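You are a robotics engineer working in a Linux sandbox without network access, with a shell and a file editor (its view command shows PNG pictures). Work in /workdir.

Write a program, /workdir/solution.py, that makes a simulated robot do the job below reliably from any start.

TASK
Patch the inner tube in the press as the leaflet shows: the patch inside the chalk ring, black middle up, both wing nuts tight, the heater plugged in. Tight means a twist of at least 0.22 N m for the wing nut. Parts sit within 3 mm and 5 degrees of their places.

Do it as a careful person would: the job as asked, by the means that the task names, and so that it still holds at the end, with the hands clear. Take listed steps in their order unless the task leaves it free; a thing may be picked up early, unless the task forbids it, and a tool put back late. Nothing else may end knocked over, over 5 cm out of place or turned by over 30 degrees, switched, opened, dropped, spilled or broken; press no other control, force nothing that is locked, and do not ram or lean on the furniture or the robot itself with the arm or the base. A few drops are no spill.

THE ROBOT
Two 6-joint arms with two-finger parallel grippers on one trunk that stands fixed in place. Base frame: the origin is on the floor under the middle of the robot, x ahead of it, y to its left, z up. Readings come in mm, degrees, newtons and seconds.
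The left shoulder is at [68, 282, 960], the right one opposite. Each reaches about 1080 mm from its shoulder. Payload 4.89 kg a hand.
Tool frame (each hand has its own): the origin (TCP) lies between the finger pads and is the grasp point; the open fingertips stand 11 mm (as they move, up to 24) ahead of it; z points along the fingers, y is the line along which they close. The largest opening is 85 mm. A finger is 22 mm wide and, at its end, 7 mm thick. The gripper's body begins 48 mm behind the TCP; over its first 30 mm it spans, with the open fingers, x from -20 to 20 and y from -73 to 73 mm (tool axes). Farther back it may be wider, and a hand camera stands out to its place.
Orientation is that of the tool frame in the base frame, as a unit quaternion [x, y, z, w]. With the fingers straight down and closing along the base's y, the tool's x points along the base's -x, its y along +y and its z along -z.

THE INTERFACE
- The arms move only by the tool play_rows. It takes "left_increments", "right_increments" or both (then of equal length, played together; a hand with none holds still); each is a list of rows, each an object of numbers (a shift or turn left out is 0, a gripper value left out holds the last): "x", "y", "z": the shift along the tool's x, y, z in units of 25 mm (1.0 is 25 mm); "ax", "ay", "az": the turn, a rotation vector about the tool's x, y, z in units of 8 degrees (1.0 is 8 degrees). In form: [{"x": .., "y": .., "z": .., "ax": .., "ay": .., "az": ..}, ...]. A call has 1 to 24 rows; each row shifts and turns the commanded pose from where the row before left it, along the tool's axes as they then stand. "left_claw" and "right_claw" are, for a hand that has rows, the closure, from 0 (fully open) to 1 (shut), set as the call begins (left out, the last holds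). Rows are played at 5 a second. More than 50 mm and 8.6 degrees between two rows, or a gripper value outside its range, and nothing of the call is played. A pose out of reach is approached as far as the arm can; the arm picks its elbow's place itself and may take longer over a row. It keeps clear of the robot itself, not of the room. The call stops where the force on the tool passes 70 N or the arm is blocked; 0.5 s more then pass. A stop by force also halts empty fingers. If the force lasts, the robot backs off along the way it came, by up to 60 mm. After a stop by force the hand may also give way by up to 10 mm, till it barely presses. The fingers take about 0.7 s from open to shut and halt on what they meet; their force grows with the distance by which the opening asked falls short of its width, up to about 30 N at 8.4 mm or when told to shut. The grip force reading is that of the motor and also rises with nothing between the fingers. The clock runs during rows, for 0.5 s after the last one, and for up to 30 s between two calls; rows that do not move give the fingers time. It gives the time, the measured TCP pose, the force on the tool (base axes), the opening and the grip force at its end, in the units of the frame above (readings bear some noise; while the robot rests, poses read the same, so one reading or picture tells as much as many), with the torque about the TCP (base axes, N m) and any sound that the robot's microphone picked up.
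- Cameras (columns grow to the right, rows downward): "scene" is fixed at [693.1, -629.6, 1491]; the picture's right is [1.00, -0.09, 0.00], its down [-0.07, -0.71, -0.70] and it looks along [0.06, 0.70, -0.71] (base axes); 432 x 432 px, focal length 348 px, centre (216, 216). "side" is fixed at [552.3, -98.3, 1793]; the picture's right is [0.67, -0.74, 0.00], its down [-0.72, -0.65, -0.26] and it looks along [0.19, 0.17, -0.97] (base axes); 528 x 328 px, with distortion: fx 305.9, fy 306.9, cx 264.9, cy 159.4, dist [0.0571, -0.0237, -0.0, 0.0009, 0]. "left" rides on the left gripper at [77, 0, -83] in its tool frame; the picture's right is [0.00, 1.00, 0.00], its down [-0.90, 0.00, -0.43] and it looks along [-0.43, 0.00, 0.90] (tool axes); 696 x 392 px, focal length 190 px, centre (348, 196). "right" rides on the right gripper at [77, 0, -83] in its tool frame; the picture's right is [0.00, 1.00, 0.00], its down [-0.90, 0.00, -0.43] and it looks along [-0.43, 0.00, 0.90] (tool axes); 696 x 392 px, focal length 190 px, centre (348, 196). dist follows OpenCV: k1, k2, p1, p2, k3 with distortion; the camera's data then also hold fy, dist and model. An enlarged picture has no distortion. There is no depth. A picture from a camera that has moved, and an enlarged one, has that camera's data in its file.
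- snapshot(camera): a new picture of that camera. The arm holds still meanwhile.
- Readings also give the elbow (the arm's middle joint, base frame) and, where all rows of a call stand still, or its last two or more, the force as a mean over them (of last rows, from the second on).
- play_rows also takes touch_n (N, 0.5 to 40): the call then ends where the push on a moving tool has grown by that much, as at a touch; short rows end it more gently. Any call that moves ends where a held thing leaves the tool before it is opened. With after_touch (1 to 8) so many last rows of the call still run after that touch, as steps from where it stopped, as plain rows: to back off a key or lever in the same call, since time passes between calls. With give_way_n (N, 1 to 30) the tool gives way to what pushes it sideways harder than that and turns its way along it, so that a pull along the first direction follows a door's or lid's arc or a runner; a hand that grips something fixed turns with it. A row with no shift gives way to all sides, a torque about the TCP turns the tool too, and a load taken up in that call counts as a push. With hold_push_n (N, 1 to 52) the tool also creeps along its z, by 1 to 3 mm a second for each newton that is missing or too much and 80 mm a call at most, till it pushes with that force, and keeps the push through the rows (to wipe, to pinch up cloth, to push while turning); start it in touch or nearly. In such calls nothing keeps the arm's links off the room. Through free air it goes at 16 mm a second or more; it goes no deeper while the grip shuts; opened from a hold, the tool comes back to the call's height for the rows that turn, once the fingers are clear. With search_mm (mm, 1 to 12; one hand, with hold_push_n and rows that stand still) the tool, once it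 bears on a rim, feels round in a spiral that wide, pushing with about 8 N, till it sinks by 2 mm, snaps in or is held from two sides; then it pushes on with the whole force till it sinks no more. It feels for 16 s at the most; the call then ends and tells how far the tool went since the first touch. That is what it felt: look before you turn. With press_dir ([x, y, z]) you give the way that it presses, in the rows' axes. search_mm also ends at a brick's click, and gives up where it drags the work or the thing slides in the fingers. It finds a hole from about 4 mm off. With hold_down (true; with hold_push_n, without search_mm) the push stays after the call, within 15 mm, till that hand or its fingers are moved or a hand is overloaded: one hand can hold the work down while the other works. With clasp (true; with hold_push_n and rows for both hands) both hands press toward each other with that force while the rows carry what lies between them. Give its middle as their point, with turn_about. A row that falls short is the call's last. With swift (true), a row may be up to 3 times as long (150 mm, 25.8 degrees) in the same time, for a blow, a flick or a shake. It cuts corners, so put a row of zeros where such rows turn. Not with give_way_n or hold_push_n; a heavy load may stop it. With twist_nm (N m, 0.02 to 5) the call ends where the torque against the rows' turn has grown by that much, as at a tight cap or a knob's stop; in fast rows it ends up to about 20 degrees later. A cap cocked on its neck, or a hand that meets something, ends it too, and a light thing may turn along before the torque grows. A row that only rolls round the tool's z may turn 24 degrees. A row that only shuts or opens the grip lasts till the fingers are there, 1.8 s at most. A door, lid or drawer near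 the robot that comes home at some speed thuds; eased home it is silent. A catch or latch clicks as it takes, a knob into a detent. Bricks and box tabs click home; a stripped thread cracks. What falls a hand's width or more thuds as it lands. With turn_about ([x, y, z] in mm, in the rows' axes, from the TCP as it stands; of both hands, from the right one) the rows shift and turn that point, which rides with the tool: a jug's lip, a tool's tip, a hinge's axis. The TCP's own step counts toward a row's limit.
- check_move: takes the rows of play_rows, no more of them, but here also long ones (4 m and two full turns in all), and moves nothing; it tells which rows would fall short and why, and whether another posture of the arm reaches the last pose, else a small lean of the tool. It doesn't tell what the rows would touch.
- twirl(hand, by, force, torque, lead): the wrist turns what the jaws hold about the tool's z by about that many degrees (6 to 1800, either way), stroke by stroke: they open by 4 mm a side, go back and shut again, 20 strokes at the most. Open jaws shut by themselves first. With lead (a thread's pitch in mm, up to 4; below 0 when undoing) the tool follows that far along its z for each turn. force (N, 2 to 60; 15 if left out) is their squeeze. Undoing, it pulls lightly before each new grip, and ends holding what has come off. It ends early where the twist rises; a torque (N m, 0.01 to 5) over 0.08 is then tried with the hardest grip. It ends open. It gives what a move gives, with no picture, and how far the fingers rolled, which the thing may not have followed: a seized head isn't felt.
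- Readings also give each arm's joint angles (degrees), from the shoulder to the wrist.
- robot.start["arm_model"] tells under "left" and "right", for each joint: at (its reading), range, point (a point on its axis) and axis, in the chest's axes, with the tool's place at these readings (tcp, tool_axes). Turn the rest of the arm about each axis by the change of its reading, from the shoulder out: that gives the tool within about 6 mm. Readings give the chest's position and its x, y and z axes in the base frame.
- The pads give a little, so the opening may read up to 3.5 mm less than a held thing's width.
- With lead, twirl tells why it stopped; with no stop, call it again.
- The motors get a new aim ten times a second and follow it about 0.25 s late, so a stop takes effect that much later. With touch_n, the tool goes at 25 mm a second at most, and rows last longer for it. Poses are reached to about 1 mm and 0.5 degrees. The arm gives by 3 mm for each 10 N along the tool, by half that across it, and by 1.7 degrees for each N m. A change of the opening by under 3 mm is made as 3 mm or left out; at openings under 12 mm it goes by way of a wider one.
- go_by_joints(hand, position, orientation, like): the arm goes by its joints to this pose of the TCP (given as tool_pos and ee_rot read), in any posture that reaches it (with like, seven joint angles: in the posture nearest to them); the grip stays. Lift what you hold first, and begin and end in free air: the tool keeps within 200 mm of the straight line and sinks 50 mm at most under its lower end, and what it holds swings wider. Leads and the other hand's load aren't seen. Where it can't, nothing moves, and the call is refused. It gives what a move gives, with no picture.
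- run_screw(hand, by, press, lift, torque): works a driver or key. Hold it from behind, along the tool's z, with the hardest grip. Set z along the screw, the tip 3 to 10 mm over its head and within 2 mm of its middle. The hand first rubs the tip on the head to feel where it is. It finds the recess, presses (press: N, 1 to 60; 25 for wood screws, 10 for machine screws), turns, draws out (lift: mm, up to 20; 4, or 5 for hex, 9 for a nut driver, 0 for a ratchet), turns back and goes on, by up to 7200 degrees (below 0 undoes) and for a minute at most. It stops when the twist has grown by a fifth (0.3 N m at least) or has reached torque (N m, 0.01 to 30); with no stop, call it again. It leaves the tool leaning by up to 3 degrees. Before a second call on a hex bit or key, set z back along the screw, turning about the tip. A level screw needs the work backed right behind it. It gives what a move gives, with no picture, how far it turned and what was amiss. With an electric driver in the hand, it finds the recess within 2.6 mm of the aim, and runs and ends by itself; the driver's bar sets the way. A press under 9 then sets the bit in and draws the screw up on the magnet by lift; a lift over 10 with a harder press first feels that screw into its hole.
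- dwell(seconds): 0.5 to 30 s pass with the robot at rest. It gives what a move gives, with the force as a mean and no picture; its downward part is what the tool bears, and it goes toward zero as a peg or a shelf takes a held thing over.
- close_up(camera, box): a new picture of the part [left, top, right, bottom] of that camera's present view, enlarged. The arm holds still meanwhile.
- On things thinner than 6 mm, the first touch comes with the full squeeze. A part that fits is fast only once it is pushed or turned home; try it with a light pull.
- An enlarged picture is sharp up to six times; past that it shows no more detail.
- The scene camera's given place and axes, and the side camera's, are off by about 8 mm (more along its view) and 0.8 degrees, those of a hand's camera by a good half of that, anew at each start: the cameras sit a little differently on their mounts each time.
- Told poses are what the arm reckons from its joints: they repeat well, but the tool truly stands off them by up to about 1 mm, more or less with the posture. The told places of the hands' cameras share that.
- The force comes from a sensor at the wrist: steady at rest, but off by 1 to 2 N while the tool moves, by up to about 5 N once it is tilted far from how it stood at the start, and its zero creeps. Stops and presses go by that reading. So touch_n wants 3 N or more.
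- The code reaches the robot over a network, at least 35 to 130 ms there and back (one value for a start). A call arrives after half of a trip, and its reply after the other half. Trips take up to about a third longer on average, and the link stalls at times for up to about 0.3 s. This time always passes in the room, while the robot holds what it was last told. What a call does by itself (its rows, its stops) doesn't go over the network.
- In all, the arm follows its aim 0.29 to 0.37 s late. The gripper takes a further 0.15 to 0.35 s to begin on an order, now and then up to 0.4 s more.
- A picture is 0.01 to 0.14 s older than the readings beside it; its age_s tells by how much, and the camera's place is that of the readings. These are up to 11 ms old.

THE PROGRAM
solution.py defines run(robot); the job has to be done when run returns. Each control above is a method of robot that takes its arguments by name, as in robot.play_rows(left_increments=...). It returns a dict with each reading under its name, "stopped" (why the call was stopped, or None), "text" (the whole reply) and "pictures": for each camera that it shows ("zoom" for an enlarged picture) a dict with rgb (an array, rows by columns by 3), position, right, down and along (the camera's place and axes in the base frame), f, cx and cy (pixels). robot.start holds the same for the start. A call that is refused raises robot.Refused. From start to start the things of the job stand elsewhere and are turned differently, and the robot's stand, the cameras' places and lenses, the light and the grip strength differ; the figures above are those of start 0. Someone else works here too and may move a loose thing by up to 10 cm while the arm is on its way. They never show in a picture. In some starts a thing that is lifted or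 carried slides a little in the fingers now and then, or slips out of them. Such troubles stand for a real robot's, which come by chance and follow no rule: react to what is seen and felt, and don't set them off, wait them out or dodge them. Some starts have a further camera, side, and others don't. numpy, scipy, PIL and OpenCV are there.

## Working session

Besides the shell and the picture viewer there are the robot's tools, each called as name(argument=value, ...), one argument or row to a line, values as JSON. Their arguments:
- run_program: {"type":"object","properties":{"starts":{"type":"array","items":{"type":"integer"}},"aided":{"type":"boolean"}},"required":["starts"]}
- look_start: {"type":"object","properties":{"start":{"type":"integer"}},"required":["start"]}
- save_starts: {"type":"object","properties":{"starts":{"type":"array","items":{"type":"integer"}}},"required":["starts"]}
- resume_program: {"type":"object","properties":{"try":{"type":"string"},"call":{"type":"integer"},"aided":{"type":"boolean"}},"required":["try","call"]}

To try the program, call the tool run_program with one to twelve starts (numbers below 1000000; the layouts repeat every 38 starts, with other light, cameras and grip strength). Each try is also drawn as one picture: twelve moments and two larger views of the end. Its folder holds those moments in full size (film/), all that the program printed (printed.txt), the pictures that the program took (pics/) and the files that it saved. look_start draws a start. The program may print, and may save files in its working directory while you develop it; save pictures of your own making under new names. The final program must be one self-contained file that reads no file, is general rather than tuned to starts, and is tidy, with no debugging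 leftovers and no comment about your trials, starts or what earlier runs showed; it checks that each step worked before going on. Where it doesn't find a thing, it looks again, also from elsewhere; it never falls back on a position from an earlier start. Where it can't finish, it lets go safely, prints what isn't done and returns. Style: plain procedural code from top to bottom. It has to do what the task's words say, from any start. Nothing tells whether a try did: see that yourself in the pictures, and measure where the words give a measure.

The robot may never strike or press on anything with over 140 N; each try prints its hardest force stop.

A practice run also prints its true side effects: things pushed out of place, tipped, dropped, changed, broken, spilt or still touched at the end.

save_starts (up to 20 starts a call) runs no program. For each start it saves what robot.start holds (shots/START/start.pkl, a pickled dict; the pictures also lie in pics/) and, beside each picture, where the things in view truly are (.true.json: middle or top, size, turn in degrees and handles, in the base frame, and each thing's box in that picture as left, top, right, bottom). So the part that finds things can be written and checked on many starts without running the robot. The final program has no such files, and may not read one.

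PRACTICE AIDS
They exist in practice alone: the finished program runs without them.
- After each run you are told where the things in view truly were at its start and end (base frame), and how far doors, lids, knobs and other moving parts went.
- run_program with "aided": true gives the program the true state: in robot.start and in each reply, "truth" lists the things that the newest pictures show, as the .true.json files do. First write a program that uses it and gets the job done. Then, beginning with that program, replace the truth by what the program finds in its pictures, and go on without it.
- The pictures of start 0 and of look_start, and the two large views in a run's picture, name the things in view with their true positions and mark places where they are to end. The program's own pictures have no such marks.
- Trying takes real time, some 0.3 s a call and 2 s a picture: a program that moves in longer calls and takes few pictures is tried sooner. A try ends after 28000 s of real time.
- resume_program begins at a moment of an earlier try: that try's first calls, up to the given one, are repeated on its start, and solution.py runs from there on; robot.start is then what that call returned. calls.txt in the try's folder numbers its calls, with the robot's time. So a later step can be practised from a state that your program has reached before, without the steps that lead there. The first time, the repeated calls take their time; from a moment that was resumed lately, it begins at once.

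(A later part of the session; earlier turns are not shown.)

```bash
cd /workdir && cat p1_core.py p2_press.py
```

```text
"""Patch the inner tube: patch, mould plate, heater block, clamp bar, two wing nuts, heater plug.

Lengths are in millimetres, angles in degrees, forces in newtons and twists in newton metres.
"""
from itertools import product

import cv2
import numpy as np
from scipy.optimize import least_squares
from scipy.spatial.transform import Rotation as Rot

HANDS = ("right", "left")
SIDE = {"left": 1.0, "right": -1.0}
UP = np.array([0.0, 0.0, 1.0])
FINGERS_DOWN = np.diag([-1.0, 1.0, -1.0])
WORKPLACE = np.array([770.0, -40.0, -180.0])  # middle of the first survey, from the chest

state = {}


class Trouble(Exception):
    """A step could not be done."""


def vec(*values):
    return np.array(values, float)


def unit(v):
    return v / max(np.linalg.norm(v), 1e-9)


def wrap(angle, period=360.0):
    return (angle + period / 2) % period - period / 2


def heading(angle):
    return vec(np.cos(np.radians(angle)), np.sin(np.radians(angle)), 0.0)


def bearing(v):
    return float(np.degrees(np.arctan2(v[1], v[0])))


def turn(rotvec):
    return Rot.from_rotvec(np.radians(rotvec)).as_matrix()


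# ---------------------------------------------------------------- arms

def attitude(yaw, lean=(0.0, 0.0)):
    """Tool axes with the fingers down, turned by yaw, then swung toward lean (degrees in x and y)."""
    return turn([lean[1], -lean[0], 0.0]) @ turn(UP * yaw) @ FINGERS_DOWN


def yaw_and_lean(axes):
    z = axes[:, 2]
    flat = np.hypot(z[0], z[1])
    lean = z[:2] / max(flat, 1e-9) * np.degrees(np.arctan2(flat, -z[2]))
    return bearing(-(turn([-lean[1], lean[0], 0.0]) @ axes)[:, 0]), lean


def shoulder(hand):
    return state["shoulder"][hand]


def arm_plane(hand, place, axes):
    """Bearing of the arm's plane, and the millimetres of reach to spare at a tool pose."""
    wrist = place - 242.0 * axes[:, 2] - shoulder(hand)
    angle = bearing(wrist) + SIDE[hand] * np.degrees(np.arcsin(min(134.0 / np.hypot(*wrist[:2]), 1.0)))
    joint = wrist - 100.0 * unit(np.cross(axes[:, 2], heading(angle + 90)))
    return angle, 817.0 - np.hypot(joint @ heading(angle), joint[2])


def spare_reach(hand, place, axes):
    return arm_plane(hand, place, axes)[1]


def wrist_roll(hand, place, axes):
    return wrap(yaw_and_lean(axes)[0] - arm_plane(hand, place, axes)[0])


def leaning_out(hand, place, yaw):
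    """Tool axes at this yaw with the least outward lean that reaches the place."""
    outward = unit((place - shoulder(hand))[:2])
    for lean in np.arange(0.0, 30.0, 0.5):
        if spare_reach(hand, place, attitude(yaw, lean * outward)) > 1.5:
            break
    return attitude(yaw, lean * outward)


def drawn_in(hand, place, axes):
    """The pose, drawn toward the shoulder as far as the arm's reach demands."""
    inward = unit((shoulder(hand) - place) * [1, 1, 0])
    for distance in range(0, 400, 2):
        if spare_reach(hand, place + distance * inward, axes) > 1.5:
            break
    return place + distance * inward, axes


def call(name, **arguments):
    reply = getattr(state["robot"], name)(**arguments)
    state["readings"].update(reply)
    return reply


def reading(hand, name):
    return np.array(state["readings"][f"{hand}_{name}"], float)


def tool(hand):
    return reading(hand, "tool_pos"), Rot.from_quat(reading(hand, "ee_rot")).as_matrix()


def width(hand):
    return float(reading(hand, "gripper_width"))


def play(hand, rows, opening=None, **options):
    if opening is not None:
        options[hand + "_claw"] = float(np.clip(1.0 - opening / 85.0, 0.0, 1.0))
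    return call("play_rows", **{hand + "_increments": rows}, **options)


def row(shift=(0, 0, 0), rotvec=(0, 0, 0)):
    values = np.r_[np.divide(shift, 25.0), np.divide(rotvec, 8.0)]
    return dict(zip(("x", "y", "z", "ax", "ay", "az"), map(float, values)))


def rows_through(hand, poses, step=45.0, swing=8.0):
    """Rows from the present pose through the given ones, turning the way the wrist's range allows."""
    def describe(place, axes):
        roll = wrist_roll(hand, place, axes)
        return np.r_[place, arm_plane(hand, place, axes)[0] + roll, yaw_and_lean(axes)[1]]

    place, axes = tool(hand)
    start, rows = describe(place, axes), []
    for pose in poses:
        change = describe(*pose) - start
        count = int(max(1, np.ceil(np.linalg.norm(change[:3]) / step),
                        np.ceil((abs(change[3]) + np.linalg.norm(change[4:])) / swing)))
        for k in range(1, count + 1):
            at = start + change * k / count
            next_axes = attitude(at[3], at[4:])
            rows.append(row(axes.T @ (at[:3] - place), Rot.from_matrix(axes.T @ next_axes).as_rotvec(degrees=True)))
            place, axes = at[:3], next_axes
        start = start + change
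    return rows


def follow(hand, poses, opening=None, step=45.0, rest=0, **options):
    """Move through the poses; returns why the arm stopped early, or None."""
    rows = rows_through(hand, poses, step) + [row()] * rest
    for first in range(0, len(rows), 24):
        stopped = play(hand, rows[first:first + 24], opening, **options)["stopped"]
        if stopped:
            note("stopped", "touch" if "changed by as much" in stopped else stopped[:90], tool(hand)[0], reading(hand, "wrist_force"))
            return stopped
    return None


def move(hand, place, axes=None, **options):
    return follow(hand, [(place, tool(hand)[1] if axes is None else axes)], **options)


def settle(hand, place, axes, **options):
    """Go to a pose in free air and take out what error is left."""
    for _ in range(4):
        stopped = move(hand, place, axes, **options)
        here, now = tool(hand)
        if stopped or np.linalg.norm(here - place) < 0.45 and Rot.from_matrix(now.T @ axes).magnitude() < 0.005:
            break
    return stopped


def shift(hand, by, step=15.0, rest=0, **options):
    """Shift the commanded pose; unlike move, this is true under load as well."""
    count = int(np.clip(np.ceil(np.linalg.norm(by) / step), 1, 24 - rest))
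    return play(hand, [row(tool(hand)[1].T @ by / count)] * count + [row()] * rest, **options)["stopped"]


def grip(hand, opening):
    play(hand, [row()], opening)
    return width(hand)


def travel(hand, place, axes, **options):
    """Go to a pose by way of a height that clears the press."""
    here, now = tool(hand)
    height = state["ring"][2] + 125.0
    stops = [drawn_in(hand, vec(p[0], p[1], height), a) for p, a in ((here, now), (place, axes)) if p[2] < height - 1]
    return follow(hand, stops + [(place, axes)], **options)


def park(hand):
    place = shoulder(hand) + vec(420.0, 30.0 * SIDE[hand], 120.0)
    if np.linalg.norm(tool(hand)[0] - place) > 20:
        travel(hand, place, attitude(0.0))


# ---------------------------------------------------------------- cameras

def camera_of(hand, picture):
    """A hand picture with the camera's pose corrected for how it sits on its mount."""
    axes = np.stack([picture["right"], picture["down"], picture["along"]], 1)
    view = dict(rgb=(picture["rgb"] / state["grey"][hand]).astype(np.float32),
                hidden=np.zeros(picture["rgb"].shape[:2], np.float32),
                f=picture["f"], centre=vec(picture["cx"], picture["cy"]),
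                told=(np.array(picture["position"], float), Rot.from_matrix(axes).as_matrix()))
    return remounted(view, state["mount"][hand])


def remounted(view, mount):
    place, axes = view["told"]
    return dict(view, place=place + axes @ mount[:3], axes=axes @ turn(mount[3:6]))


def project(view, points):
    local = (points - view["place"]) @ view["axes"]
    return view["centre"] + view["f"] * local[..., :2] / np.maximum(local[..., 2:], 1.0)


def sample(image, pixels, outside=cv2.BORDER_CONSTANT):
    pixels = np.clip(pixels - 0.5, -9999, 9999).astype(np.float32)
    return cv2.remap(image, pixels[..., 0], pixels[..., 1], cv2.INTER_LINEAR, borderMode=outside)


def top_view(view, middle, half, grain):
    """The picture as a map of the level plane through middle; rows run along x, columns along y."""
    half = np.broadcast_to(half, 2)
    xs, ys = (middle[k] + np.arange(-half[k], half[k] + grain / 2, grain) for k in (0, 1))
    points = np.stack(np.broadcast_arrays(xs[:, None], ys[None, :], middle[2]), -1)
    return sample(view["rgb"], project(view, points)), points


def hiding(view, shapes):
    """The picture with what these convex shapes cover marked as hidden."""
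    hidden = view["hidden"].copy()
    for corners in shapes:
        cv2.fillConvexPoly(hidden, cv2.convexHull(np.clip(project(view, corners), -9999, 9999).astype(np.int32)), 1)
    return dict(view, hidden=hidden)


def box_corners(xs, ys, zs):
    return np.array([(x, y, z) for x in xs for y in ys for z in zs], float)


def ring_points(radius, count=48, start=0.0, stop=360.0):
    angles = np.radians(np.linspace(start, stop, count, endpoint=False))
    return radius * np.stack([np.cos(angles), np.sin(angles), 0 * angles], -1)


def look(hand, points, most=6.0):
    """An enlarged picture that takes in the given points."""
    place, axes = tool(hand)
    mount = state["camera"][hand]
    whole = remounted(dict(mount, told=(place + axes @ mount["place"], axes @ mount["axes"])), state["mount"][hand])
    pixels = project(whole, np.reshape(points, (-1, 3)))
    frame = 2 * mount["centre"]
    low, high = np.clip(pixels.min(0), 0, frame), np.clip(pixels.max(0), 0, frame)
    half = frame / 2 * np.clip(((high - low + 4) / frame).max(), 1 / most, 0.9)
    middle = np.clip((low + high) / 2, half, frame - half)
    box = [int(round(v)) for v in np.r_[middle - half, middle + half]]
    return camera_of(hand, call("close_up", camera=hand, box=box)["pictures"]["zoom"])


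def begin(robot):
    state.update(robot=robot, readings=dict(robot.start), shoulder={}, camera={}, press={}, done=[], nuts=[], missed=[],
                 mount={hand: np.zeros(6) for hand in HANDS}, grey={hand: np.ones(3) for hand in HANDS},
                 ring=np.add(robot.start["chest position"], WORKPLACE))
    for hand in HANDS:
        state["shoulder"][hand] = np.add(robot.start["chest position"], robot.start["arm_model"][hand]["point"][0])
        place, axes = tool(hand)
        view = camera_of(hand, robot.start["pictures"][hand])
        state["camera"][hand] = dict(f=view["f"], centre=view["centre"],
                                     place=axes.T @ (view["place"] - place), axes=axes.T @ view["axes"])


# ---------------------------------------------------------------- the press

RING_RADIUS = 23.3
RING_HEIGHT = 40.0
BASE = np.array([75.0, 90.0])  # half the length of its sides
STUD_SPAN = 54.0
STUD_TOP = 58.7
TUBE_RADIUS = 20.0
TUBE_BEND = 150.0  # the tube's middle line runs at this distance round the oblong TUBE_CORE
TUBE_CORE = np.array([[150.0, -130.0], [277.0, 130.0]])
SURVEY_OFFSETS = ((0.0, 0.0), (-120.0, 90.0), (60.0, -110.0), (-60.0, 0.0))
BOLTS = np.array([[x, y, -25.2] for x in (-61.0, 61.0) for y in (-76.0, 76.0)])


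def bright_lines(image):
    grey = cv2.GaussianBlur(image.mean(2), (0, 0), 0.7)
    return cv2.morphologyEx(grey, cv2.MORPH_TOPHAT, cv2.getStructuringElement(cv2.MORPH_ELLIPSE, (7, 7)))


def find_ring(view, near, half):
    """Middle and apparent radius of the chalk ring on the level plane through near, or None."""
    image, points = top_view(view, near, np.add(half, 32), 1.0)
    lines = np.sqrt(bright_lines(image))
    distance = np.hypot(*np.mgrid[-32:33, -32:33])
    best = (0.0, None, None)
    for radius in RING_RADIUS + np.arange(-2, 2.1):
        pattern = np.exp(-(distance - radius) ** 2 / 2.5).astype(np.float32)
        match = cv2.matchTemplate(lines, pattern, cv2.TM_CCOEFF_NORMED)
        i, j = np.unravel_index(match.argmax(), match.shape)
        if match[i, j] > best[0]:
            best = (match[i, j], points[i + 32, j + 32], radius)
    score, middle, radius = best
    if score < 0.45:
        return None
    grey, spokes, steps = view["rgb"].mean(2), ring_points(1.0, 90), np.arange(-3, 3.01, 0.2)
    for _ in range(3):
        profile = sample(grey, project(view, middle + spokes[:, None] * (radius + steps)[:, None]))
        ground = np.maximum(profile[:, :2].mean(1), profile[:, -2:].mean(1))[:, None]
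        weight = np.maximum(profile - (ground + profile.max(1, keepdims=True)) / 2, 0)
        clear = weight.sum(1) > 0.4 * np.median(weight.sum(1))
        offsets = (weight @ steps)[clear] / weight.sum(1)[clear]
        terms = np.c_[spokes[clear, :2], np.ones(clear.sum())]
        change = least_squares(lambda c: terms @ c - offsets, np.zeros(3), loss="cauchy", f_scale=0.15).x
        middle, radius = middle + vec(*change[:2], 0), radius + change[2]
    return middle, radius


def find_bolt(view, near):
    """Middle of a bright bolt head on the press's base, or None."""
    image, points = top_view(view, near, 11, 0.25)
    grey = cv2.GaussianBlur(image.min(2), (0, 0), 1.5)
    ground, peak = np.median(grey), np.percentile(grey[16:-16, 16:-16], 94)
    count, labels, stats, _ = cv2.connectedComponentsWithStats((grey > (ground + peak) / 2).astype(np.uint8))
    for k in range(1, count):
        left, top, wide, tall, area = stats[k]
        inside = min(left, top) > 0 and max(left + wide, top + tall) < len(grey)
        if inside and peak > ground + 0.13 and 400 < area < 1700 and area > 0.6 * max(wide, tall) ** 2:
            return points[labels == k].mean(0)
    return None


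def press_marks(view, near):
    """The ring's middle and the bolt heads in a picture, as (point on the press, pixel) pairs."""
    ring = find_ring(view, near, 35)
    if ring is None:
        return []
    marks = [(np.zeros(3), project(view, ring[0]))]
    middle = view["place"] + (ring[0] - view["place"]) * RING_RADIUS / ring[1]
    for bolt in BOLTS:
        found = find_bolt(view, middle + bolt)
        if found is not None:
            marks.append((bolt, project(view, found)))
    return marks


def calibrate(hand):
    """Look at the press from five wrist poses; solve for the camera's seat and the press's place."""
    near = state["ring"]
    away = (near - shoulder(hand)) * [1, 1, 0]
    ahead, across = unit(away), np.cross(UP, unit(away))
    facing = bearing(ahead) + SIDE[hand] * 9.0
    seen = []

    def misfit(x):
        errors = [project(remounted(view, x[:6]), x[6:9] + points @ turn(UP * x[9]).T) - pixels
                  for view, points, pixels in seen]
        return np.r_[np.concatenate(errors).ravel(), x[:3] / 50, x[3:6] / 5]

    for height in (160.0, 135.0, 190.0):
        spot = near - ahead * max(np.linalg.norm(away) - 840.0, 0.0) + UP * height
        for aside, roll, lean in ((0, 0, 0), (0, 80, 0), (-50, 0, 25), (50, 0, -25), (0, -80, 0)):
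            travel(hand, *drawn_in(hand, spot + aside * across, attitude(facing + roll, lean * across[:2])),
                   opening=85.0, rest=3)
            view = look(hand, near + BOLTS * 1.35)
            marks = press_marks(view, near)
            if marks:
                seen.append((view, np.array([m[0] for m in marks]), np.array([m[1] for m in marks])))
        if len(seen) >= 4 and sum(len(points) for _, points, _ in seen) >= 12:
            solution = least_squares(misfit, np.r_[state["mount"][hand], near, 0.0], loss="cauchy", f_scale=0.5)
            note("calibrate", hand, [len(s[1]) for s in seen], solution.x, np.percentile(np.abs(solution.fun), [50, 80, 100]))
            if np.percentile(np.abs(solution.fun), 80) < 1.0:
                state["mount"][hand], state["ring"] = solution.x[:6], solution.x[6:9]
                state["press"][hand] = solution.x[6:9], solution.x[9]
                return
    raise Trouble("the press could not be measured")


def other(hand):
    return HANDS[1 - HANDS.index(hand)]


def press_frame(hand):
    return turn(UP * state["press"][hand][1])


def on_press(hand, x=0.0, y=0.0, z=0.0):
    """A point given from the ring's middle, as this hand has measured the press."""
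    return state["press"][hand][0] + press_frame(hand) @ vec(x, y, z)


def table_height(hand):
    return on_press(hand)[2] - RING_HEIGHT


def off_tube(hand, points):
    """How far points lie outside the tube's middle line, and the way outward there."""
    local = (points - on_press(hand))[..., :2]
    out = local - np.clip(local, *TUBE_CORE)
    distance = np.linalg.norm(out, axis=-1)
    return distance - TUBE_BEND, out @ np.eye(2, 3) / np.maximum(distance, 1.0)[..., None]


def over_base(hand, points):
    """How far the innermost of these points reaches over the edge of the press's base."""
    return max((BASE - np.abs((points - on_press(hand)) @ press_frame(hand))[:, :2]).min(1).max(), 0.0)


def survey(offset=(0.0, 0.0)):
    """One picture of each half of the table; the table's colour becomes the cameras' grey."""
    state.update(survey=[], emptied={})
    for hand in HANDS:
        if state["press"]:
            park(other(hand))
        middle = state["ring"] + vec(offset[0], offset[1] + 210.0 * SIDE[hand], -RING_HEIGHT)
        lookout = drawn_in(hand, middle + vec(-110.0, 0.0, 420.0), attitude(0.0, (13.0, 0.0)))
        travel(hand, *lookout, opening=85.0, rest=2)
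        view = look(hand, middle + np.array([[x, y, 0.0] for x in (-260, 230) for y in (-330, 330)]))
        patch = top_view(view, middle, (110, 150), 4.0)[0].reshape(-1, 3)
        grey = np.maximum(np.median(patch, 0), 1e-3)
        state["grey"][hand] = state["grey"][hand] * grey
        state["survey"].append(dict(view, rgb=view["rgb"] / grey))


def find_press():
    for offset in SURVEY_OFFSETS:
        survey(offset)
        for view in state["survey"]:
            image, points = top_view(view, state["ring"] + vec(*offset, -25.0), (280, 440), 4.0)
            green = cv2.GaussianBlur(paint("press", image), (0, 0), 12)
            base = points[np.unravel_index(green.argmax(), green.shape)]
            ring = find_ring(view, base + UP * 25.0, 100)
            note("press", green.max(), base, ring)
            if ring is not None:
                state["ring"] = ring[0]
                for hand in HANDS:
                    park(other(hand))
                    calibrate(hand)
                survey()
                return
    raise Trouble("the press was not found")
```

run_program(
  starts=[112,113,114,115,116,117,118,119,120,121,122,123],
)

```text
start 112: the program ran to its end; ended at 713 s after 438 calls; force stops 0; side effects: none; picture: runs/063_start112/film.png
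truly, at the start (base frame, mm): rubber patch middle [706.0, 171.0, 761.0], turned -88.0 degrees; round mould plate middle [794.0, 164.0, 744.0], turned -20.0 degrees; heater block middle [682.0, 385.0, 762.0], turned 173.0 degrees; clamp bar middle [842.0, -358.0, 745.0], turned -90.0 degrees; wing nut middle [761.0, -159.0, 750.0], turned -71.0 degrees; wing nut middle [686.0, -3.0, 750.0], turned -175.0 degrees; heater plug middle [946.0, -140.0, 749.0], turned 95.0 degrees; patch rest middle [706.0, 171.0, 750.0], turned -88.0 degrees; blue lead middle [729.0, 511.0, 743.0]
truly, at the end (base frame, mm): rubber patch middle [840.0, -15.0, 781.0], turned -126.0 degrees; round mould plate middle [840.0, -16.0, 787.0], turned -14.0 degrees; heater block middle [841.0, -15.0, 813.0], turned 90.0 degrees; clamp bar middle [840.0, -15.0, 822.0], turned -90.0 degrees; wing nut middle [894.0, -15.0, 837.0], turned -13.0 degrees; wing nut middle [786.0, -15.0, 837.0], turned 156.0 degrees; heater plug middle [840.0, -16.0, 848.0], turned 0.0 degrees; blue lead middle [729.0, 511.0, 743.0]; orange lead middle [729.0, 609.0, 743.0]

start 113: the program ran to its end; ended at 668 s after 397 calls; force stops 0; side effects: none; picture: runs/063_start113/film.png
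truly, at the start (base frame, mm): rubber patch middle [764.0, 75.0, 761.0], turned -77.0 degrees; round mould plate middle [685.0, -91.0, 744.0], turned -76.0 degrees; heater block middle [700.0, 202.0, 762.0], turned 9.0 degrees; clamp bar middle [770.0, -410.0, 745.0], turned 26.0 degrees; wing nut middle [702.0, -198.0, 750.0], turned 40.0 degrees; wing nut middle [668.0, -256.0, 750.0], turned -104.0 degrees; heater plug middle [954.0, -279.0, 749.0], turned 88.0 degrees; blue lead middle [729.0, 361.0, 743.0]; patch rest middle [764.0, 75.0, 750.0], turned -77.0 degrees; blue plug middle [826.0, 338.0, 746.0], turned -90.0 degrees; blue plug middle [826.0, 384.0, 746.0], turned -90.0 degrees; orange lead middle [729.0, 459.0, 743.0]; orange plug middle [826.0, 436.0, 746.0], turned -90.0 degrees
truly, at the end (base frame, mm): rubber patch middle [841.0, -165.0, 781.0], turned -100.0 degrees; round mould plate middle [840.0, -166.0, 787.0], turned -87.0 degrees; heater block middle [841.0, -165.0, 813.0], turned -90.0 degrees; clamp bar middle [840.0, -166.0, 822.0], turned 90.0 degrees; wing nut middle [786.0, -165.0, 837.0], turned -2.0 degrees; wing nut middle [894.0, -165.0, 837.0], turned 152.0 degrees; heater plug middle [841.0, -166.0, 848.0], turned 0.0 degrees; orange lead middle [729.0, 459.0, 743.0]; blue lead middle [729.0, 361.0, 743.0]

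start 114: the program ran to its end; ended at 704 s after 440 calls; force stops 0; side effects: none; picture: runs/063_start114/film.png
truly, at the start (base frame, mm): rubber patch middle [625.0, 129.0, 761.0], turned -68.0 degrees; round mould plate middle [695.0, 226.0, 744.0], turned -110.0 degrees; heater block middle [655.0, 346.0, 762.0], turned -139.0 degrees; clamp bar middle [672.0, -249.0, 745.0], turned 61.0 degrees; wing nut middle [634.0, -76.0, 750.0], turned -149.0 degrees; wing nut middle [637.0, 67.0, 750.0], turned 177.0 degrees; heater plug middle [939.0, -129.0, 749.0], turned 91.0 degrees; blue lead middle [679.0, 511.0, 743.0]; blue plug middle [776.0, 488.0, 746.0], turned -90.0 degrees; blue plug middle [776.0, 534.0, 746.0], turned -90.0 degrees; patch rest middle [625.0, 129.0, 750.0], turned -68.0 degrees; orange lead middle [679.0, 609.0, 743.0]; orange plug middle [776.0, 586.0, 746.0], turned -90.0 degrees; orange plug middle [776.0, 632.0, 746.0], turned -90.0 degrees; purple plug middle [776.0, 684.0, 746.0], turned -90.0 degrees
truly, at the end (base frame, mm): rubber patch middle [789.0, -15.0, 781.0], turned -104.0 degrees; round mould plate middle [791.0, -15.0, 787.0], turned -148.0 degrees; heater block middle [790.0, -15.0, 813.0], turned -90.0 degrees; clamp bar middle [790.0, -15.0, 822.0], turned 90.0 degrees; wing nut middle [844.0, -15.0, 837.0], turned 156.0 degrees; wing nut middle [736.0, -15.0, 837.0], turned 162.0 degrees; heater plug middle [790.0, -15.0, 848.0], turned 0.0 degrees; blue lead middle [679.0, 511.0, 743.0]; orange lead middle [679.0, 609.0, 743.0]; blue plug middle [776.0, 488.0, 746.0], turned -90.0 degrees

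start 115: the program ran to its end; ended at 751 s after 457 calls; force stops 0; side effects: none; picture: runs/063_start115/film.png
truly, at the start (base frame, mm): rubber patch middle [604.0, 108.0, 761.0], turned -78.0 degrees; round mould plate middle [761.0, 135.0, 744.0], turned 122.0 degrees; heater block middle [722.0, 274.0, 762.0], turned -88.0 degrees; clamp bar middle [676.0, -339.0, 745.0], turned 102.0 degrees; wing nut middle [602.0, -29.0, 750.0], turned 21.0 degrees; wing nut middle [647.0, -210.0, 750.0], turned -19.0 degrees; heater plug middle [859.0, -194.0, 749.0], turned 95.0 degrees; patch rest middle [604.0, 108.0, 750.0], turned -78.0 degrees; heater lead middle [941.0, -200.0, 744.0]; blue plug middle [726.0, 438.0, 746.0], turned -90.0 degrees; blue lead middle [629.0, 461.0, 743.0]; blue plug middle [726.0, 484.0, 746.0], turned -90.0 degrees; punctured inner tube middle [953.0, -66.0, 761.0]; orange plug middle [726.0, 536.0, 746.0], turned -90.0 degrees
truly, at the end (base frame, mm): rubber patch middle [740.0, -65.0, 781.0], turned -117.0 degrees; round mould plate middle [741.0, -65.0, 787.0], turned 145.0 degrees; heater block middle [740.0, -65.0, 813.0], turned -91.0 degrees; clamp bar middle [740.0, -66.0, 822.0], turned 90.0 degrees; wing nut middle [686.0, -65.0, 837.0], turned -10.0 degrees; wing nut middle [794.0, -65.0, 837.0], turned -29.0 degrees; heater plug middle [740.0, -65.0, 848.0], turned 0.0 degrees; blue lead middle [629.0, 461.0, 743.0]; orange lead middle [629.0, 559.0, 743.0]; blue plug middle [726.0, 438.0, 746.0], turned -90.0 degrees; blue plug middle [726.0, 484.0, 746.0], turned -90.0 degrees; orange plug middle [726.0, 536.0, 746.0], turned -90.0 degrees; orange plug middle [726.0, 582.0, 746.0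], turned -90.0 degrees

start 116: the program ran to its end; ended at 709 s after 426 calls; force stops 0; side effects: none; picture: runs/063_start116/film.png
truly, at the start (base frame, mm): rubber patch middle [694.0, 38.0, 761.0], turned -85.0 degrees; round mould plate middle [623.0, 113.0, 744.0], turned -77.0 degrees; heater block middle [754.0, 178.0, 762.0], turned 77.0 degrees; clamp bar middle [699.0, -301.0, 745.0], turned 98.0 degrees; wing nut middle [684.0, -218.0, 750.0], turned -62.0 degrees; wing nut middle [757.0, -408.0, 750.0], turned -103.0 degrees; heater plug middle [946.0, -260.0, 749.0], turned 93.0 degrees; patch rest middle [694.0, 38.0, 750.0], turned -85.0 degrees; blue lead middle [679.0, 361.0, 743.0]; blue plug middle [776.0, 338.0, 746.0], turned -90.0 degrees; orange lead middle [679.0, 459.0, 743.0]; blue plug middle [776.0, 384.0, 746.0], turned -90.0 degrees; orange plug middle [776.0, 436.0, 746.0], turned -90.0 degrees
truly, at the end (base frame, mm): rubber patch middle [790.0, -165.0, 781.0], turned -107.0 degrees; round mould plate middle [790.0, -164.0, 787.0], turned -119.0 degrees; heater block middle [791.0, -165.0, 813.0], turned 90.0 degrees; clamp bar middle [791.0, -165.0, 822.0], turned 90.0 degrees; wing nut middle [844.0, -165.0, 837.0], turned 155.0 degrees; wing nut middle [736.0, -165.0, 837.0], turned 168.0 degrees; heater plug middle [791.0, -165.0, 848.0], turned -1.0 degrees; orange lead middle [679.0, 459.0, 743.0]; blue lead middle [679.0, 361.0, 743.0]; orange plug middle [776.0, 436.0, 746.0], turned -90.0 degrees; orange plug middle [776.0, 482.0, 746.0], turned -90.0 degrees

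start 117: the program ran to its end; ended at 792 s after 436 calls; force stops 0; side effects: none; picture: runs/063_start117/film.png
truly, at the start (base frame, mm): rubber patch middle [722.0, 3.0, 761.0], turned -110.0 degrees; round mould plate middle [855.0, 59.0, 744.0], turned -97.0 degrees; heater block middle [796.0, 197.0, 762.0], turned 88.0 degrees; clamp bar middle [813.0, -342.0, 745.0], turned -108.0 degrees; wing nut middle [685.0, -134.0, 750.0], turned 133.0 degrees; wing nut middle [747.0, -84.0, 750.0], turned 46.0 degrees; heater plug middle [939.0, -246.0, 749.0], turned 84.0 degrees; patch rest middle [722.0, 3.0, 750.0], turned -110.0 degrees; blue lead middle [729.0, 411.0, 743.0]; blue plug middle [826.0, 388.0, 746.0], turned -90.0 degrees
truly, at the end (base frame, mm): rubber patch middle [840.0, -115.0, 781.0], turned -134.0 degrees; round mould plate middle [841.0, -116.0, 787.0], turned -65.0 degrees; heater block middle [840.0, -115.0, 813.0], turned 90.0 degrees; clamp bar middle [839.0, -115.0, 822.0], turned -90.0 degrees; wing nut middle [786.0, -115.0, 837.0], turned 167.0 degrees; wing nut middle [894.0, -115.0, 837.0], turned -22.0 degrees; heater plug middle [840.0, -115.0, 848.0], turned 0.0 degrees; blue lead middle [729.0, 411.0, 743.0]; orange lead middle [729.0, 509.0, 743.0]

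start 118: the program ran to its end; ended at 735 s after 436 calls; force stops 0; side effects: none; picture: runs/063_start118/film.png
truly, at the start (base frame, mm): rubber patch middle [540.0, 226.0, 761.0], turned -110.0 degrees; round mould plate middle [695.0, 287.0, 744.0], turned -24.0 degrees; heater block middle [658.0, 412.0, 762.0], turned 66.0 degrees; clamp bar middle [577.0, -214.0, 745.0], turned 62.0 degrees; wing nut middle [562.0, 43.0, 750.0], turned 95.0 degrees; wing nut middle [505.0, 40.0, 750.0], turned 95.0 degrees; heater plug middle [777.0, -107.0, 749.0], turned 85.0 degrees; blue lead middle [579.0, 561.0, 743.0]; blue plug middle [676.0, 538.0, 746.0], turned -90.0 degrees; blue plug middle [676.0, 584.0, 746.0], turned -90.0 degrees; patch rest middle [540.0, 226.0, 750.0], turned -110.0 degrees; orange lead middle [579.0, 659.0, 743.0]; orange plug middle [676.0, 636.0, 746.0], turned -90.0 degrees; heater lead middle [864.0, -103.0, 744.0]; orange plug middle [676.0, 682.0, 746.0], turned -90.0 degrees
truly, at the end (base frame, mm): rubber patch middle [690.0, 34.0, 781.0], turned -170.0 degrees; round mould plate middle [690.0, 35.0, 787.0], turned 14.0 degrees; heater block middle [690.0, 35.0, 813.0], turned 90.0 degrees; clamp bar middle [690.0, 35.0, 822.0], turned 90.0 degrees; wing nut middle [636.0, 35.0, 837.0], turned 172.0 degrees; wing nut middle [744.0, 35.0, 837.0], turned -23.0 degrees; heater plug middle [690.0, 35.0, 848.0], turned 0.0 degrees; blue lead middle [579.0, 561.0, 743.0]; blue plug middle [676.0, 538.0, 746.0], turned -90.0 degrees; patch rest middle [540.0, 226.0, 750.0], turned -110.0 degrees; orange lead middle [579.0, 659.0, 743.0]; blue plug middle [676.0, 584.0, 746.0], turned -90.0 degrees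; orange plug middle [676.0, 636.0, 746.0], turned -90.0 degrees

start 119: the program ran to its end; ended at 687 s after 415 calls; force stops 0; side effects: none; picture: runs/063_start119/film.png
truly, at the start (base frame, mm): rubber patch middle [605.0, -70.0, 761.0], turned -121.0 degrees; round mould plate middle [637.0, -12.0, 744.0], turned -83.0 degrees; heater block middle [673.0, 134.0, 762.0], turned -120.0 degrees; clamp bar middle [643.0, -425.0, 745.0], turned 42.0 degrees; wing nut middle [589.0, -143.0, 750.0], turned 162.0 degrees; wing nut middle [543.0, -236.0, 750.0], turned 112.0 degrees; heater plug middle [891.0, -308.0, 749.0], turned 93.0 degrees; blue lead middle [629.0, 361.0, 743.0]; patch rest middle [605.0, -70.0, 750.0], turned -121.0 degrees; blue plug middle [726.0, 338.0, 746.0], turned -90.0 degrees
truly, at the end (base frame, mm): rubber patch middle [740.0, -165.0, 781.0], turned -144.0 degrees; round mould plate middle [742.0, -165.0, 787.0], turned -106.0 degrees; heater block middle [740.0, -165.0, 813.0], turned -90.0 degrees; clamp bar middle [740.0, -165.0, 822.0], turned 90.0 degrees; wing nut middle [686.0, -165.0, 837.0], turned 168.0 degrees; wing nut middle [794.0, -165.0, 837.0], turned 155.0 degrees; heater plug middle [740.0, -165.0, 849.0], turned 0.0 degrees; orange lead middle [629.0, 459.0, 743.0]; blue lead middle [629.0, 361.0, 743.0]; orange plug middle [726.0, 436.0, 746.0], turned -90.0 degrees; orange plug middle [726.0, 482.0, 746.0], turned -90.0 degrees; blue plug middle [726.0, 384.0, 746.0], turned -90.0 degrees; purple plug middle [726.0, 534.0, 746.0], turned -90.0 degrees; blue plug middle [726.0, 338.0, 746.0], turned -90.0 degrees

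start 120: the program ran to its end; ended at 722 s after 437 calls; force stops 0; side effects: none; picture: runs/063_start120/film.png
truly, at the start (base frame, mm): rubber patch middle [668.0, 50.0, 761.0], turned -97.0 degrees; round mould plate middle [707.0, 195.0, 744.0], turned 11.0 degrees; heater block middle [700.0, 332.0, 762.0], turned -145.0 degrees; clamp bar middle [735.0, -357.0, 745.0], turned -76.0 degrees; wing nut middle [663.0, -89.0, 750.0], turned -24.0 degrees; wing nut middle [756.0, -195.0, 750.0], turned 76.0 degrees; heater plug middle [995.0, -151.0, 749.0], turned 83.0 degrees; patch rest middle [668.0, 50.0, 750.0], turned -97.0 degrees; blue lead middle [729.0, 461.0, 743.0]; blue plug middle [826.0, 438.0, 746.0], turned -90.0 degrees; blue plug middle [826.0, 484.0, 746.0], turned -90.0 degrees
truly, at the end (base frame, mm): rubber patch middle [839.0, -65.0, 781.0], turned -120.0 degrees; round mould plate middle [841.0, -65.0, 787.0], turned -30.0 degrees; heater block middle [840.0, -65.0, 813.0], turned -90.0 degrees; clamp bar middle [840.0, -65.0, 822.0], turned -90.0 degrees; wing nut middle [786.0, -65.0, 837.0], turned -15.0 degrees; wing nut middle [894.0, -65.0, 837.0], turned -21.0 degrees; heater plug middle [840.0, -65.0, 848.0], turned 0.0 degrees; blue lead middle [729.0, 461.0, 743.0]; orange lead middle [729.0, 559.0, 743.0]

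start 121: the program ran to its end; ended at 667 s after 373 calls; force stops 0; side effects: none; picture: runs/063_start121/film.png
truly, at the start (base frame, mm): rubber patch middle [704.0, 69.0, 761.0], turned -75.0 degrees; round mould plate middle [747.0, 160.0, 744.0], turned -103.0 degrees; heater block middle [720.0, 286.0, 762.0], turned 92.0 degrees; clamp bar middle [641.0, -329.0, 745.0], turned 165.0 degrees; wing nut middle [738.0, -227.0, 750.0], turned 5.0 degrees; wing nut middle [636.0, 21.0, 750.0], turned 66.0 degrees; heater plug middle [918.0, -200.0, 749.0], turned 94.0 degrees; patch rest middle [704.0, 69.0, 750.0], turned -75.0 degrees; blue lead middle [679.0, 461.0, 743.0]; blue plug middle [776.0, 438.0, 746.0], turned -90.0 degrees; blue plug middle [776.0, 484.0, 746.0], turned -90.0 degrees
truly, at the end (base frame, mm): rubber patch middle [790.0, -65.0, 781.0], turned -97.0 degrees; round mould plate middle [791.0, -66.0, 787.0], turned -114.0 degrees; heater block middle [790.0, -66.0, 813.0], turned 90.0 degrees; clamp bar middle [790.0, -65.0, 822.0], turned 90.0 degrees; wing nut middle [736.0, -65.0, 837.0], turned -16.0 degrees; wing nut middle [844.0, -65.0, 837.0], turned -20.0 degrees; heater plug middle [790.0, -66.0, 848.0], turned 0.0 degrees; blue lead middle [679.0, 461.0, 743.0]; orange lead middle [679.0, 559.0, 743.0]; blue plug middle [776.0, 438.0, 746.0], turned -90.0 degrees; blue plug middle [776.0, 484.0, 746.0], turned -90.0 degrees

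start 122: the program ran to its end; ended at 743 s after 417 calls; force stops 0; side effects: none; picture: runs/063_start122/film.png
truly, at the start (base frame, mm): rubber patch middle [744.0, 82.0, 761.0], turned -102.0 degrees; round mould plate middle [724.0, -36.0, 744.0], turned 0.0 degrees; heater block middle [704.0, 225.0, 762.0], turned 29.0 degrees; clamp bar middle [777.0, -325.0, 745.0], turned 96.0 degrees; wing nut middle [915.0, -243.0, 750.0], turned -136.0 degrees; wing nut middle [772.0, -386.0, 750.0], turned -45.0 degrees; heater plug middle [989.0, -215.0, 749.0], turned 82.0 degrees; patch rest middle [744.0, 82.0, 750.0], turned -102.0 degrees
truly, at the end (base frame, mm): rubber patch middle [839.0, -65.0, 781.0], turned -125.0 degrees; round mould plate middle [841.0, -65.0, 787.0], turned -26.0 degrees; heater block middle [841.0, -66.0, 813.0], turned 90.0 degrees; clamp bar middle [840.0, -66.0, 822.0], turned 90.0 degrees; wing nut middle [786.0, -65.0, 837.0], turned 170.0 degrees; wing nut middle [894.0, -65.0, 837.0], turned -28.0 degrees; heater plug middle [840.0, -65.0, 848.0], turned 0.0 degrees; blue lead middle [729.0, 461.0, 743.0]; orange lead middle [729.0, 559.0, 743.0]

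start 123: the program ran to its end; ended at 710 s after 423 calls; force stops 0; side effects: none; picture: runs/063_start123/film.png
truly, at the start (base frame, mm): rubber patch middle [613.0, 39.0, 761.0], turned -117.0 degrees; round mould plate middle [638.0, -78.0, 744.0], turned -4.0 degrees; heater block middle [668.0, 202.0, 762.0], turned 168.0 degrees; clamp bar middle [737.0, -324.0, 745.0], turned 155.0 degrees; wing nut middle [563.0, -114.0, 750.0], turned -161.0 degrees; wing nut middle [625.0, -278.0, 750.0], turned -158.0 degrees; heater plug middle [860.0, -193.0, 749.0], turned 90.0 degrees; patch rest middle [613.0, 39.0, 750.0], turned -117.0 degrees; blue plug middle [726.0, 438.0, 746.0], turned -90.0 degrees; blue lead middle [629.0, 461.0, 743.0]; heater lead middle [938.0, -200.0, 744.0]; blue plug middle [726.0, 484.0, 746.0], turned -90.0 degrees
truly, at the end (base frame, mm): rubber patch middle [740.0, -65.0, 781.0], turned -134.0 degrees; round mould plate middle [741.0, -65.0, 787.0], turned -10.0 degrees; heater block middle [741.0, -65.0, 813.0], turned 89.0 degrees; clamp bar middle [740.0, -65.0, 822.0], turned 90.0 degrees; wing nut middle [686.0, -65.0, 837.0], turned 164.0 degrees; wing nut middle [794.0, -65.0, 837.0], turned 160.0 degrees; heater plug middle [740.0, -65.0, 848.0], turned -1.0 degrees; blue lead middle [629.0, 461.0, 743.0]; orange lead middle [629.0, 559.0, 743.0]; blue plug middle [726.0, 438.0, 746.0], turned -90.0 degrees; blue plug middle [726.0, 484.0, 746.0], turned -90.0 degrees; orange plug middle [726.0, 536.0, 746.0], turned -90.0 degrees; orange plug middle [726.0, 582.0, 746.0], turned -90.0 degrees
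```

```bash
cd /workdir && cat p3_parts.py
```

```text
# ---------------------------------------------------------------- the loose parts

def arc(x, radius, low, high, bevel=0.0, start=0.0, stop=360.0):
    """Outline rows (x, y, normal x, normal y, low, high, bevel) of a round wall; a radius below 0 is a hole."""
    count = max(3, int(abs(radius) * np.radians(stop - start) / 1.5))
    gap = (stop - start) / count / 2
    spokes = ring_points(1.0, count, start + gap, stop + gap)[:, :2]
    return np.c_[[x, 0] + abs(radius) * spokes, np.sign(radius) * spokes, np.tile([low, high, bevel], (count, 1))]


def wall(a, b, low, high, bevel=0.0):
    """Outline rows of a straight wall that faces to the right of the way from a to b."""
    along = np.subtract(b, a)
    count = max(2, int(np.linalg.norm(along) / 1.5))
    points = a + along * ((np.arange(count) + 0.5) / count)[:, None]
    return np.c_[points, np.tile([*unit(vec(along[1], -along[0])), low, high, bevel], (count, 1))]


def both_ends(*pieces):
    half = np.concatenate(pieces)
    return np.r_[half, half * [-1, -1, -1, -1, 1, 1, 1]]


def both_sides(*pieces):
    half = np.concatenate(pieces)
    return np.r_[half, half * [1, -1, 1, -1, 1, 1, 1]]


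WING = [(0, 7.5), (9, 11), (10.5, 15.5), (7.5, 19.3), (3.5, 18.3), (-6, 8.5), (-10, 8.5)]
OUTLINES = {
    "patch": np.r_[arc(0, 20.1, 0, 3), arc(0, -14.25, 3.4, 3.4)],
    "plate": arc(0, 27, 8, 8),
    "block": both_ends(wall((27, 27), (-27, 27), 4, 26, 2), wall((30, 10), (30, 24), 4, 26, 2),
                       wall((30, -24), (30, -10), 4, 26, 2), arc(54, 11.5, 8, 18, 0, -130, 130),
                       arc(54, -4.7, 8, 18), wall((43, 8), (36, 8), 8, 18), wall((36, -8), (43, -8), 8, 18)),
    "bar": both_ends(wall((66, 19), (-66, 19), 0, 10), wall((68, -18), (68, 18), 0, 10),
                     arc(54, -5.2, 0, 10), arc(0, -13, 0, 10, 0, -90, 90)),
    "fallen bar": both_ends(wall((66, 5), (-66, 5), 0, 38), wall((68, -4), (68, 4), 0, 38)),
    "nut": both_ends(arc(0, 8.5, 0, 10, 0, 20, 160), arc(0, -4.25, 0, 10, 0, -90, 90),
                     wall((18, 1.5), (12, 1.5), 9, 19), wall((12, -1.5), (18, -1.5), 9, 19),
                     wall((19.5, -1.2), (19.5, 1.2), 12, 20, 3.5)),
    "fallen nut": both_sides(wall((0, 0), (0, 7), 2, 15), wall((-10, 8), (-10, 0), 2, 15),
                             *[wall(a, b, 7, 10) for a, b in zip(WING, WING[1:])]),
    "plug": both_ends(wall((11.5, 9), (-11.5, 9), 0, 18, 2.5), wall((14, -6.5), (14, 6.5), 0, 18, 2.5)),
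}
SYMMETRY = {"patch": 1, "plate": 1, "fallen nut": 360}
FACE = {"patch": 3.0, "plate": 8.0, "block": 20.0, "bar": 10.0, "fallen bar": 19.0,
        "nut": 10.0, "fallen nut": 9.0, "plug": 14.0}


def ramp(values, low, high):
    return np.clip((values - low) / (high - low), 0, 1)


def paint(kind, image):
    """How much each pixel of a white-balanced picture has the colour of this kind of part."""
    red, green, blue = np.moveaxis(image, -1, 0) / (cv2.dilate(image.max(-1), np.ones((3, 3))) + 0.1)
    light = np.log(np.maximum(image.min(-1), 0.05))
    yellow = ramp(green - blue, 0.04, 0.6) * ramp(red - green, 0.5, 0.35) * ramp(green - red, 0.1, 0.0)
    return {"patch": ramp(red - green, 0.2, 0.6) * ramp(green - blue, 0.0, 0.1),
            "plate": np.maximum(light, -0.9) * 1.5,
            "block": ramp(red - green, 0.05, 0.6) * ramp(green - blue, 0.2, 0.1),
            "bar": ramp(blue - red, 0.06, 0.6),
            "nut": np.maximum(yellow, ramp(light, 0.2, 0.6)),
            "plug": np.maximum(yellow, ramp(light, 0.4, 0.7) * ramp(green - blue, 0.02, 0.1)),
            "press": ramp(green - np.maximum(red, blue), 0.03, 0.12)}[kind.split()[-1]].astype(np.float32)


def share_of_outline(matched, in_sight):
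    """How well an outline matches; where it is out of sight, it counts only a little against it."""
    return matched / (0.3 + 0.7 * in_sight)


def candidates(kind, view, middle, half, grain, most=4):
    """Places on the level plane through middle that match the part's outline, best first: (score, place, yaw)."""
    outline = OUTLINES[kind]
    radius = int(np.abs(outline[:, :2]).max() * 1.1 / grain) + 2
    image, points = top_view(view, middle + UP * FACE[kind], half, grain)
    smooth = cv2.GaussianBlur(np.maximum(paint(kind, image), -0.3), (0, 0), 1.0)
    hidden = cv2.dilate(sample(view["hidden"], project(view, points)), np.ones((3, 3)))
    pictured = cv2.erode((image.max(2) > 0).astype(np.uint8), np.ones((7, 7)))
    slopes = np.array(np.gradient(smooth)) * (1 - hidden) * pictured
    slopes /= np.hypot(*slopes) + 0.06
    best, best_yaw = np.zeros(smooth.shape, np.float32), np.zeros(smooth.shape)
    for yaw in range(0, SYMMETRY.get(kind, 180), 3 if radius * grain > 50 else 10):
        spin = turn(UP * yaw)[:2, :2]
        cells = tuple(np.round(outline[:, :2] @ spin.T / grain).astype(int).T + radius)
        means = []
        for layer, weights in zip((*slopes, hidden), (*(-spin @ outline[:, 2:4].T), 1.0)):
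            kernel = np.zeros((2 * radius + 1,) * 2, np.float32)
            np.add.at(kernel, cells, weights / len(outline))
            means.append(cv2.filter2D(layer, -1, kernel, borderType=cv2.BORDER_CONSTANT))
        score = share_of_outline(means[0] + means[1], 1 - means[2])
        best_yaw[score > best] = yaw
        best = np.maximum(best, score)
    found = []
    for _ in range(most):
        peak = np.unravel_index(best.argmax(), best.shape)
        found.append((float(best[peak]), points[peak] - UP * FACE[kind], float(best_yaw[peak])))
        best[np.linalg.norm(points - points[peak], axis=-1) < max(12, 0.6 * radius * grain)] = 0
    return found


def silhouette(outline, eye):
    """Where the walls of an outline end as seen from eye, and the outward directions there."""
    normal, (low, high, bevel) = outline[:, 2:4], outline[:, 4:].T
    out, rise = ((eye[:2] - outline[:, :2]) * normal).sum(1), eye[2] - (low + high) / 2
    outward = np.c_[normal * rise[:, None], -out] / np.hypot(out, rise)[:, None]
    corner = np.c_[outline[:, :2] - normal * bevel[:, None], np.where(out < 0, high - bevel, low + bevel)]
    return corner + outward * (bevel[:, None] - 0.25), outward


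def fit(kind, view, place, axes, freedom):
    """Pull a part's outline onto the picture's edges; freedom is how far it may shift and turn along its own axes.

    Returns the share of the outline that lies on an edge, and the pose.
    """
    def posed(x):
        return place + axes @ (x * freedom)[:3], axes @ turn((x * freedom)[3:])

    def pixels(x, points):
        origin, frame = posed(x)
        return project(view, origin + points @ frame.T)

    image, x = cv2.GaussianBlur(paint(kind, view["rgb"]), (0, 0), 0.8), np.zeros(6)
    for span in [9.0] * (kind == "fallen bar") + [5.0, 2.5, 1.2]:
        origin, frame = posed(x)
        points, outward = silhouette(OUTLINES[kind], (view["place"] - origin) @ frame)
        in_sight = sample(view["hidden"], pixels(x, points[None]))[0] < 0.5
        steps = np.arange(-span - 0.6, span + 0.61, 0.15)
        path = pixels(x, points[:, None] + outward[:, None] * steps[:, None])
        profile = sample(image, path, cv2.BORDER_REPLICATE)
        drop, steps = profile[:, :-8] - profile[:, 8:], steps[4:-4]
        peak = (drop * (1 - 0.5 * (steps / span) ** 2)).argmax(1)
        strength = drop[np.arange(len(peak)), peak]
        weight = np.maximum(drop - 0.6 * strength[:, None], 0) * (np.abs(steps - steps[peak, None]) < 1.0)
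        seen = in_sight & (strength > 0.12) & ((path > 0) & (path < image.shape[::-1])).all((1, 2))
        if seen.sum() < 8:
            return 0.0, place, axes
        offset = weight[seen] @ steps / weight[seen].sum(1)
        points, outward = points[seen], outward[seen]
        target = pixels(x, points + outward * offset[:, None])
        across = pixels(x, points + outward) - pixels(x, points)
        across /= (across ** 2).sum(1, keepdims=True)

        def misses(x):
            return ((pixels(x, points) - target) * across).sum(1)

        for _ in range(6):
            miss = misses(x)
            slope = np.stack([(misses(x + 0.01 * e) - miss) / 0.01 for e in np.eye(6)])
            trust = 1 / (1 + (miss / (0.25 * span)) ** 2) ** 2 / (0.4 * span) ** 2
            x = x - np.linalg.solve(slope * trust @ slope.T + np.eye(6), slope * trust @ miss + x)
    return share_of_outline((np.abs(misses(x)) < 0.6).sum() / len(seen), in_sight.mean()), *posed(x)
```

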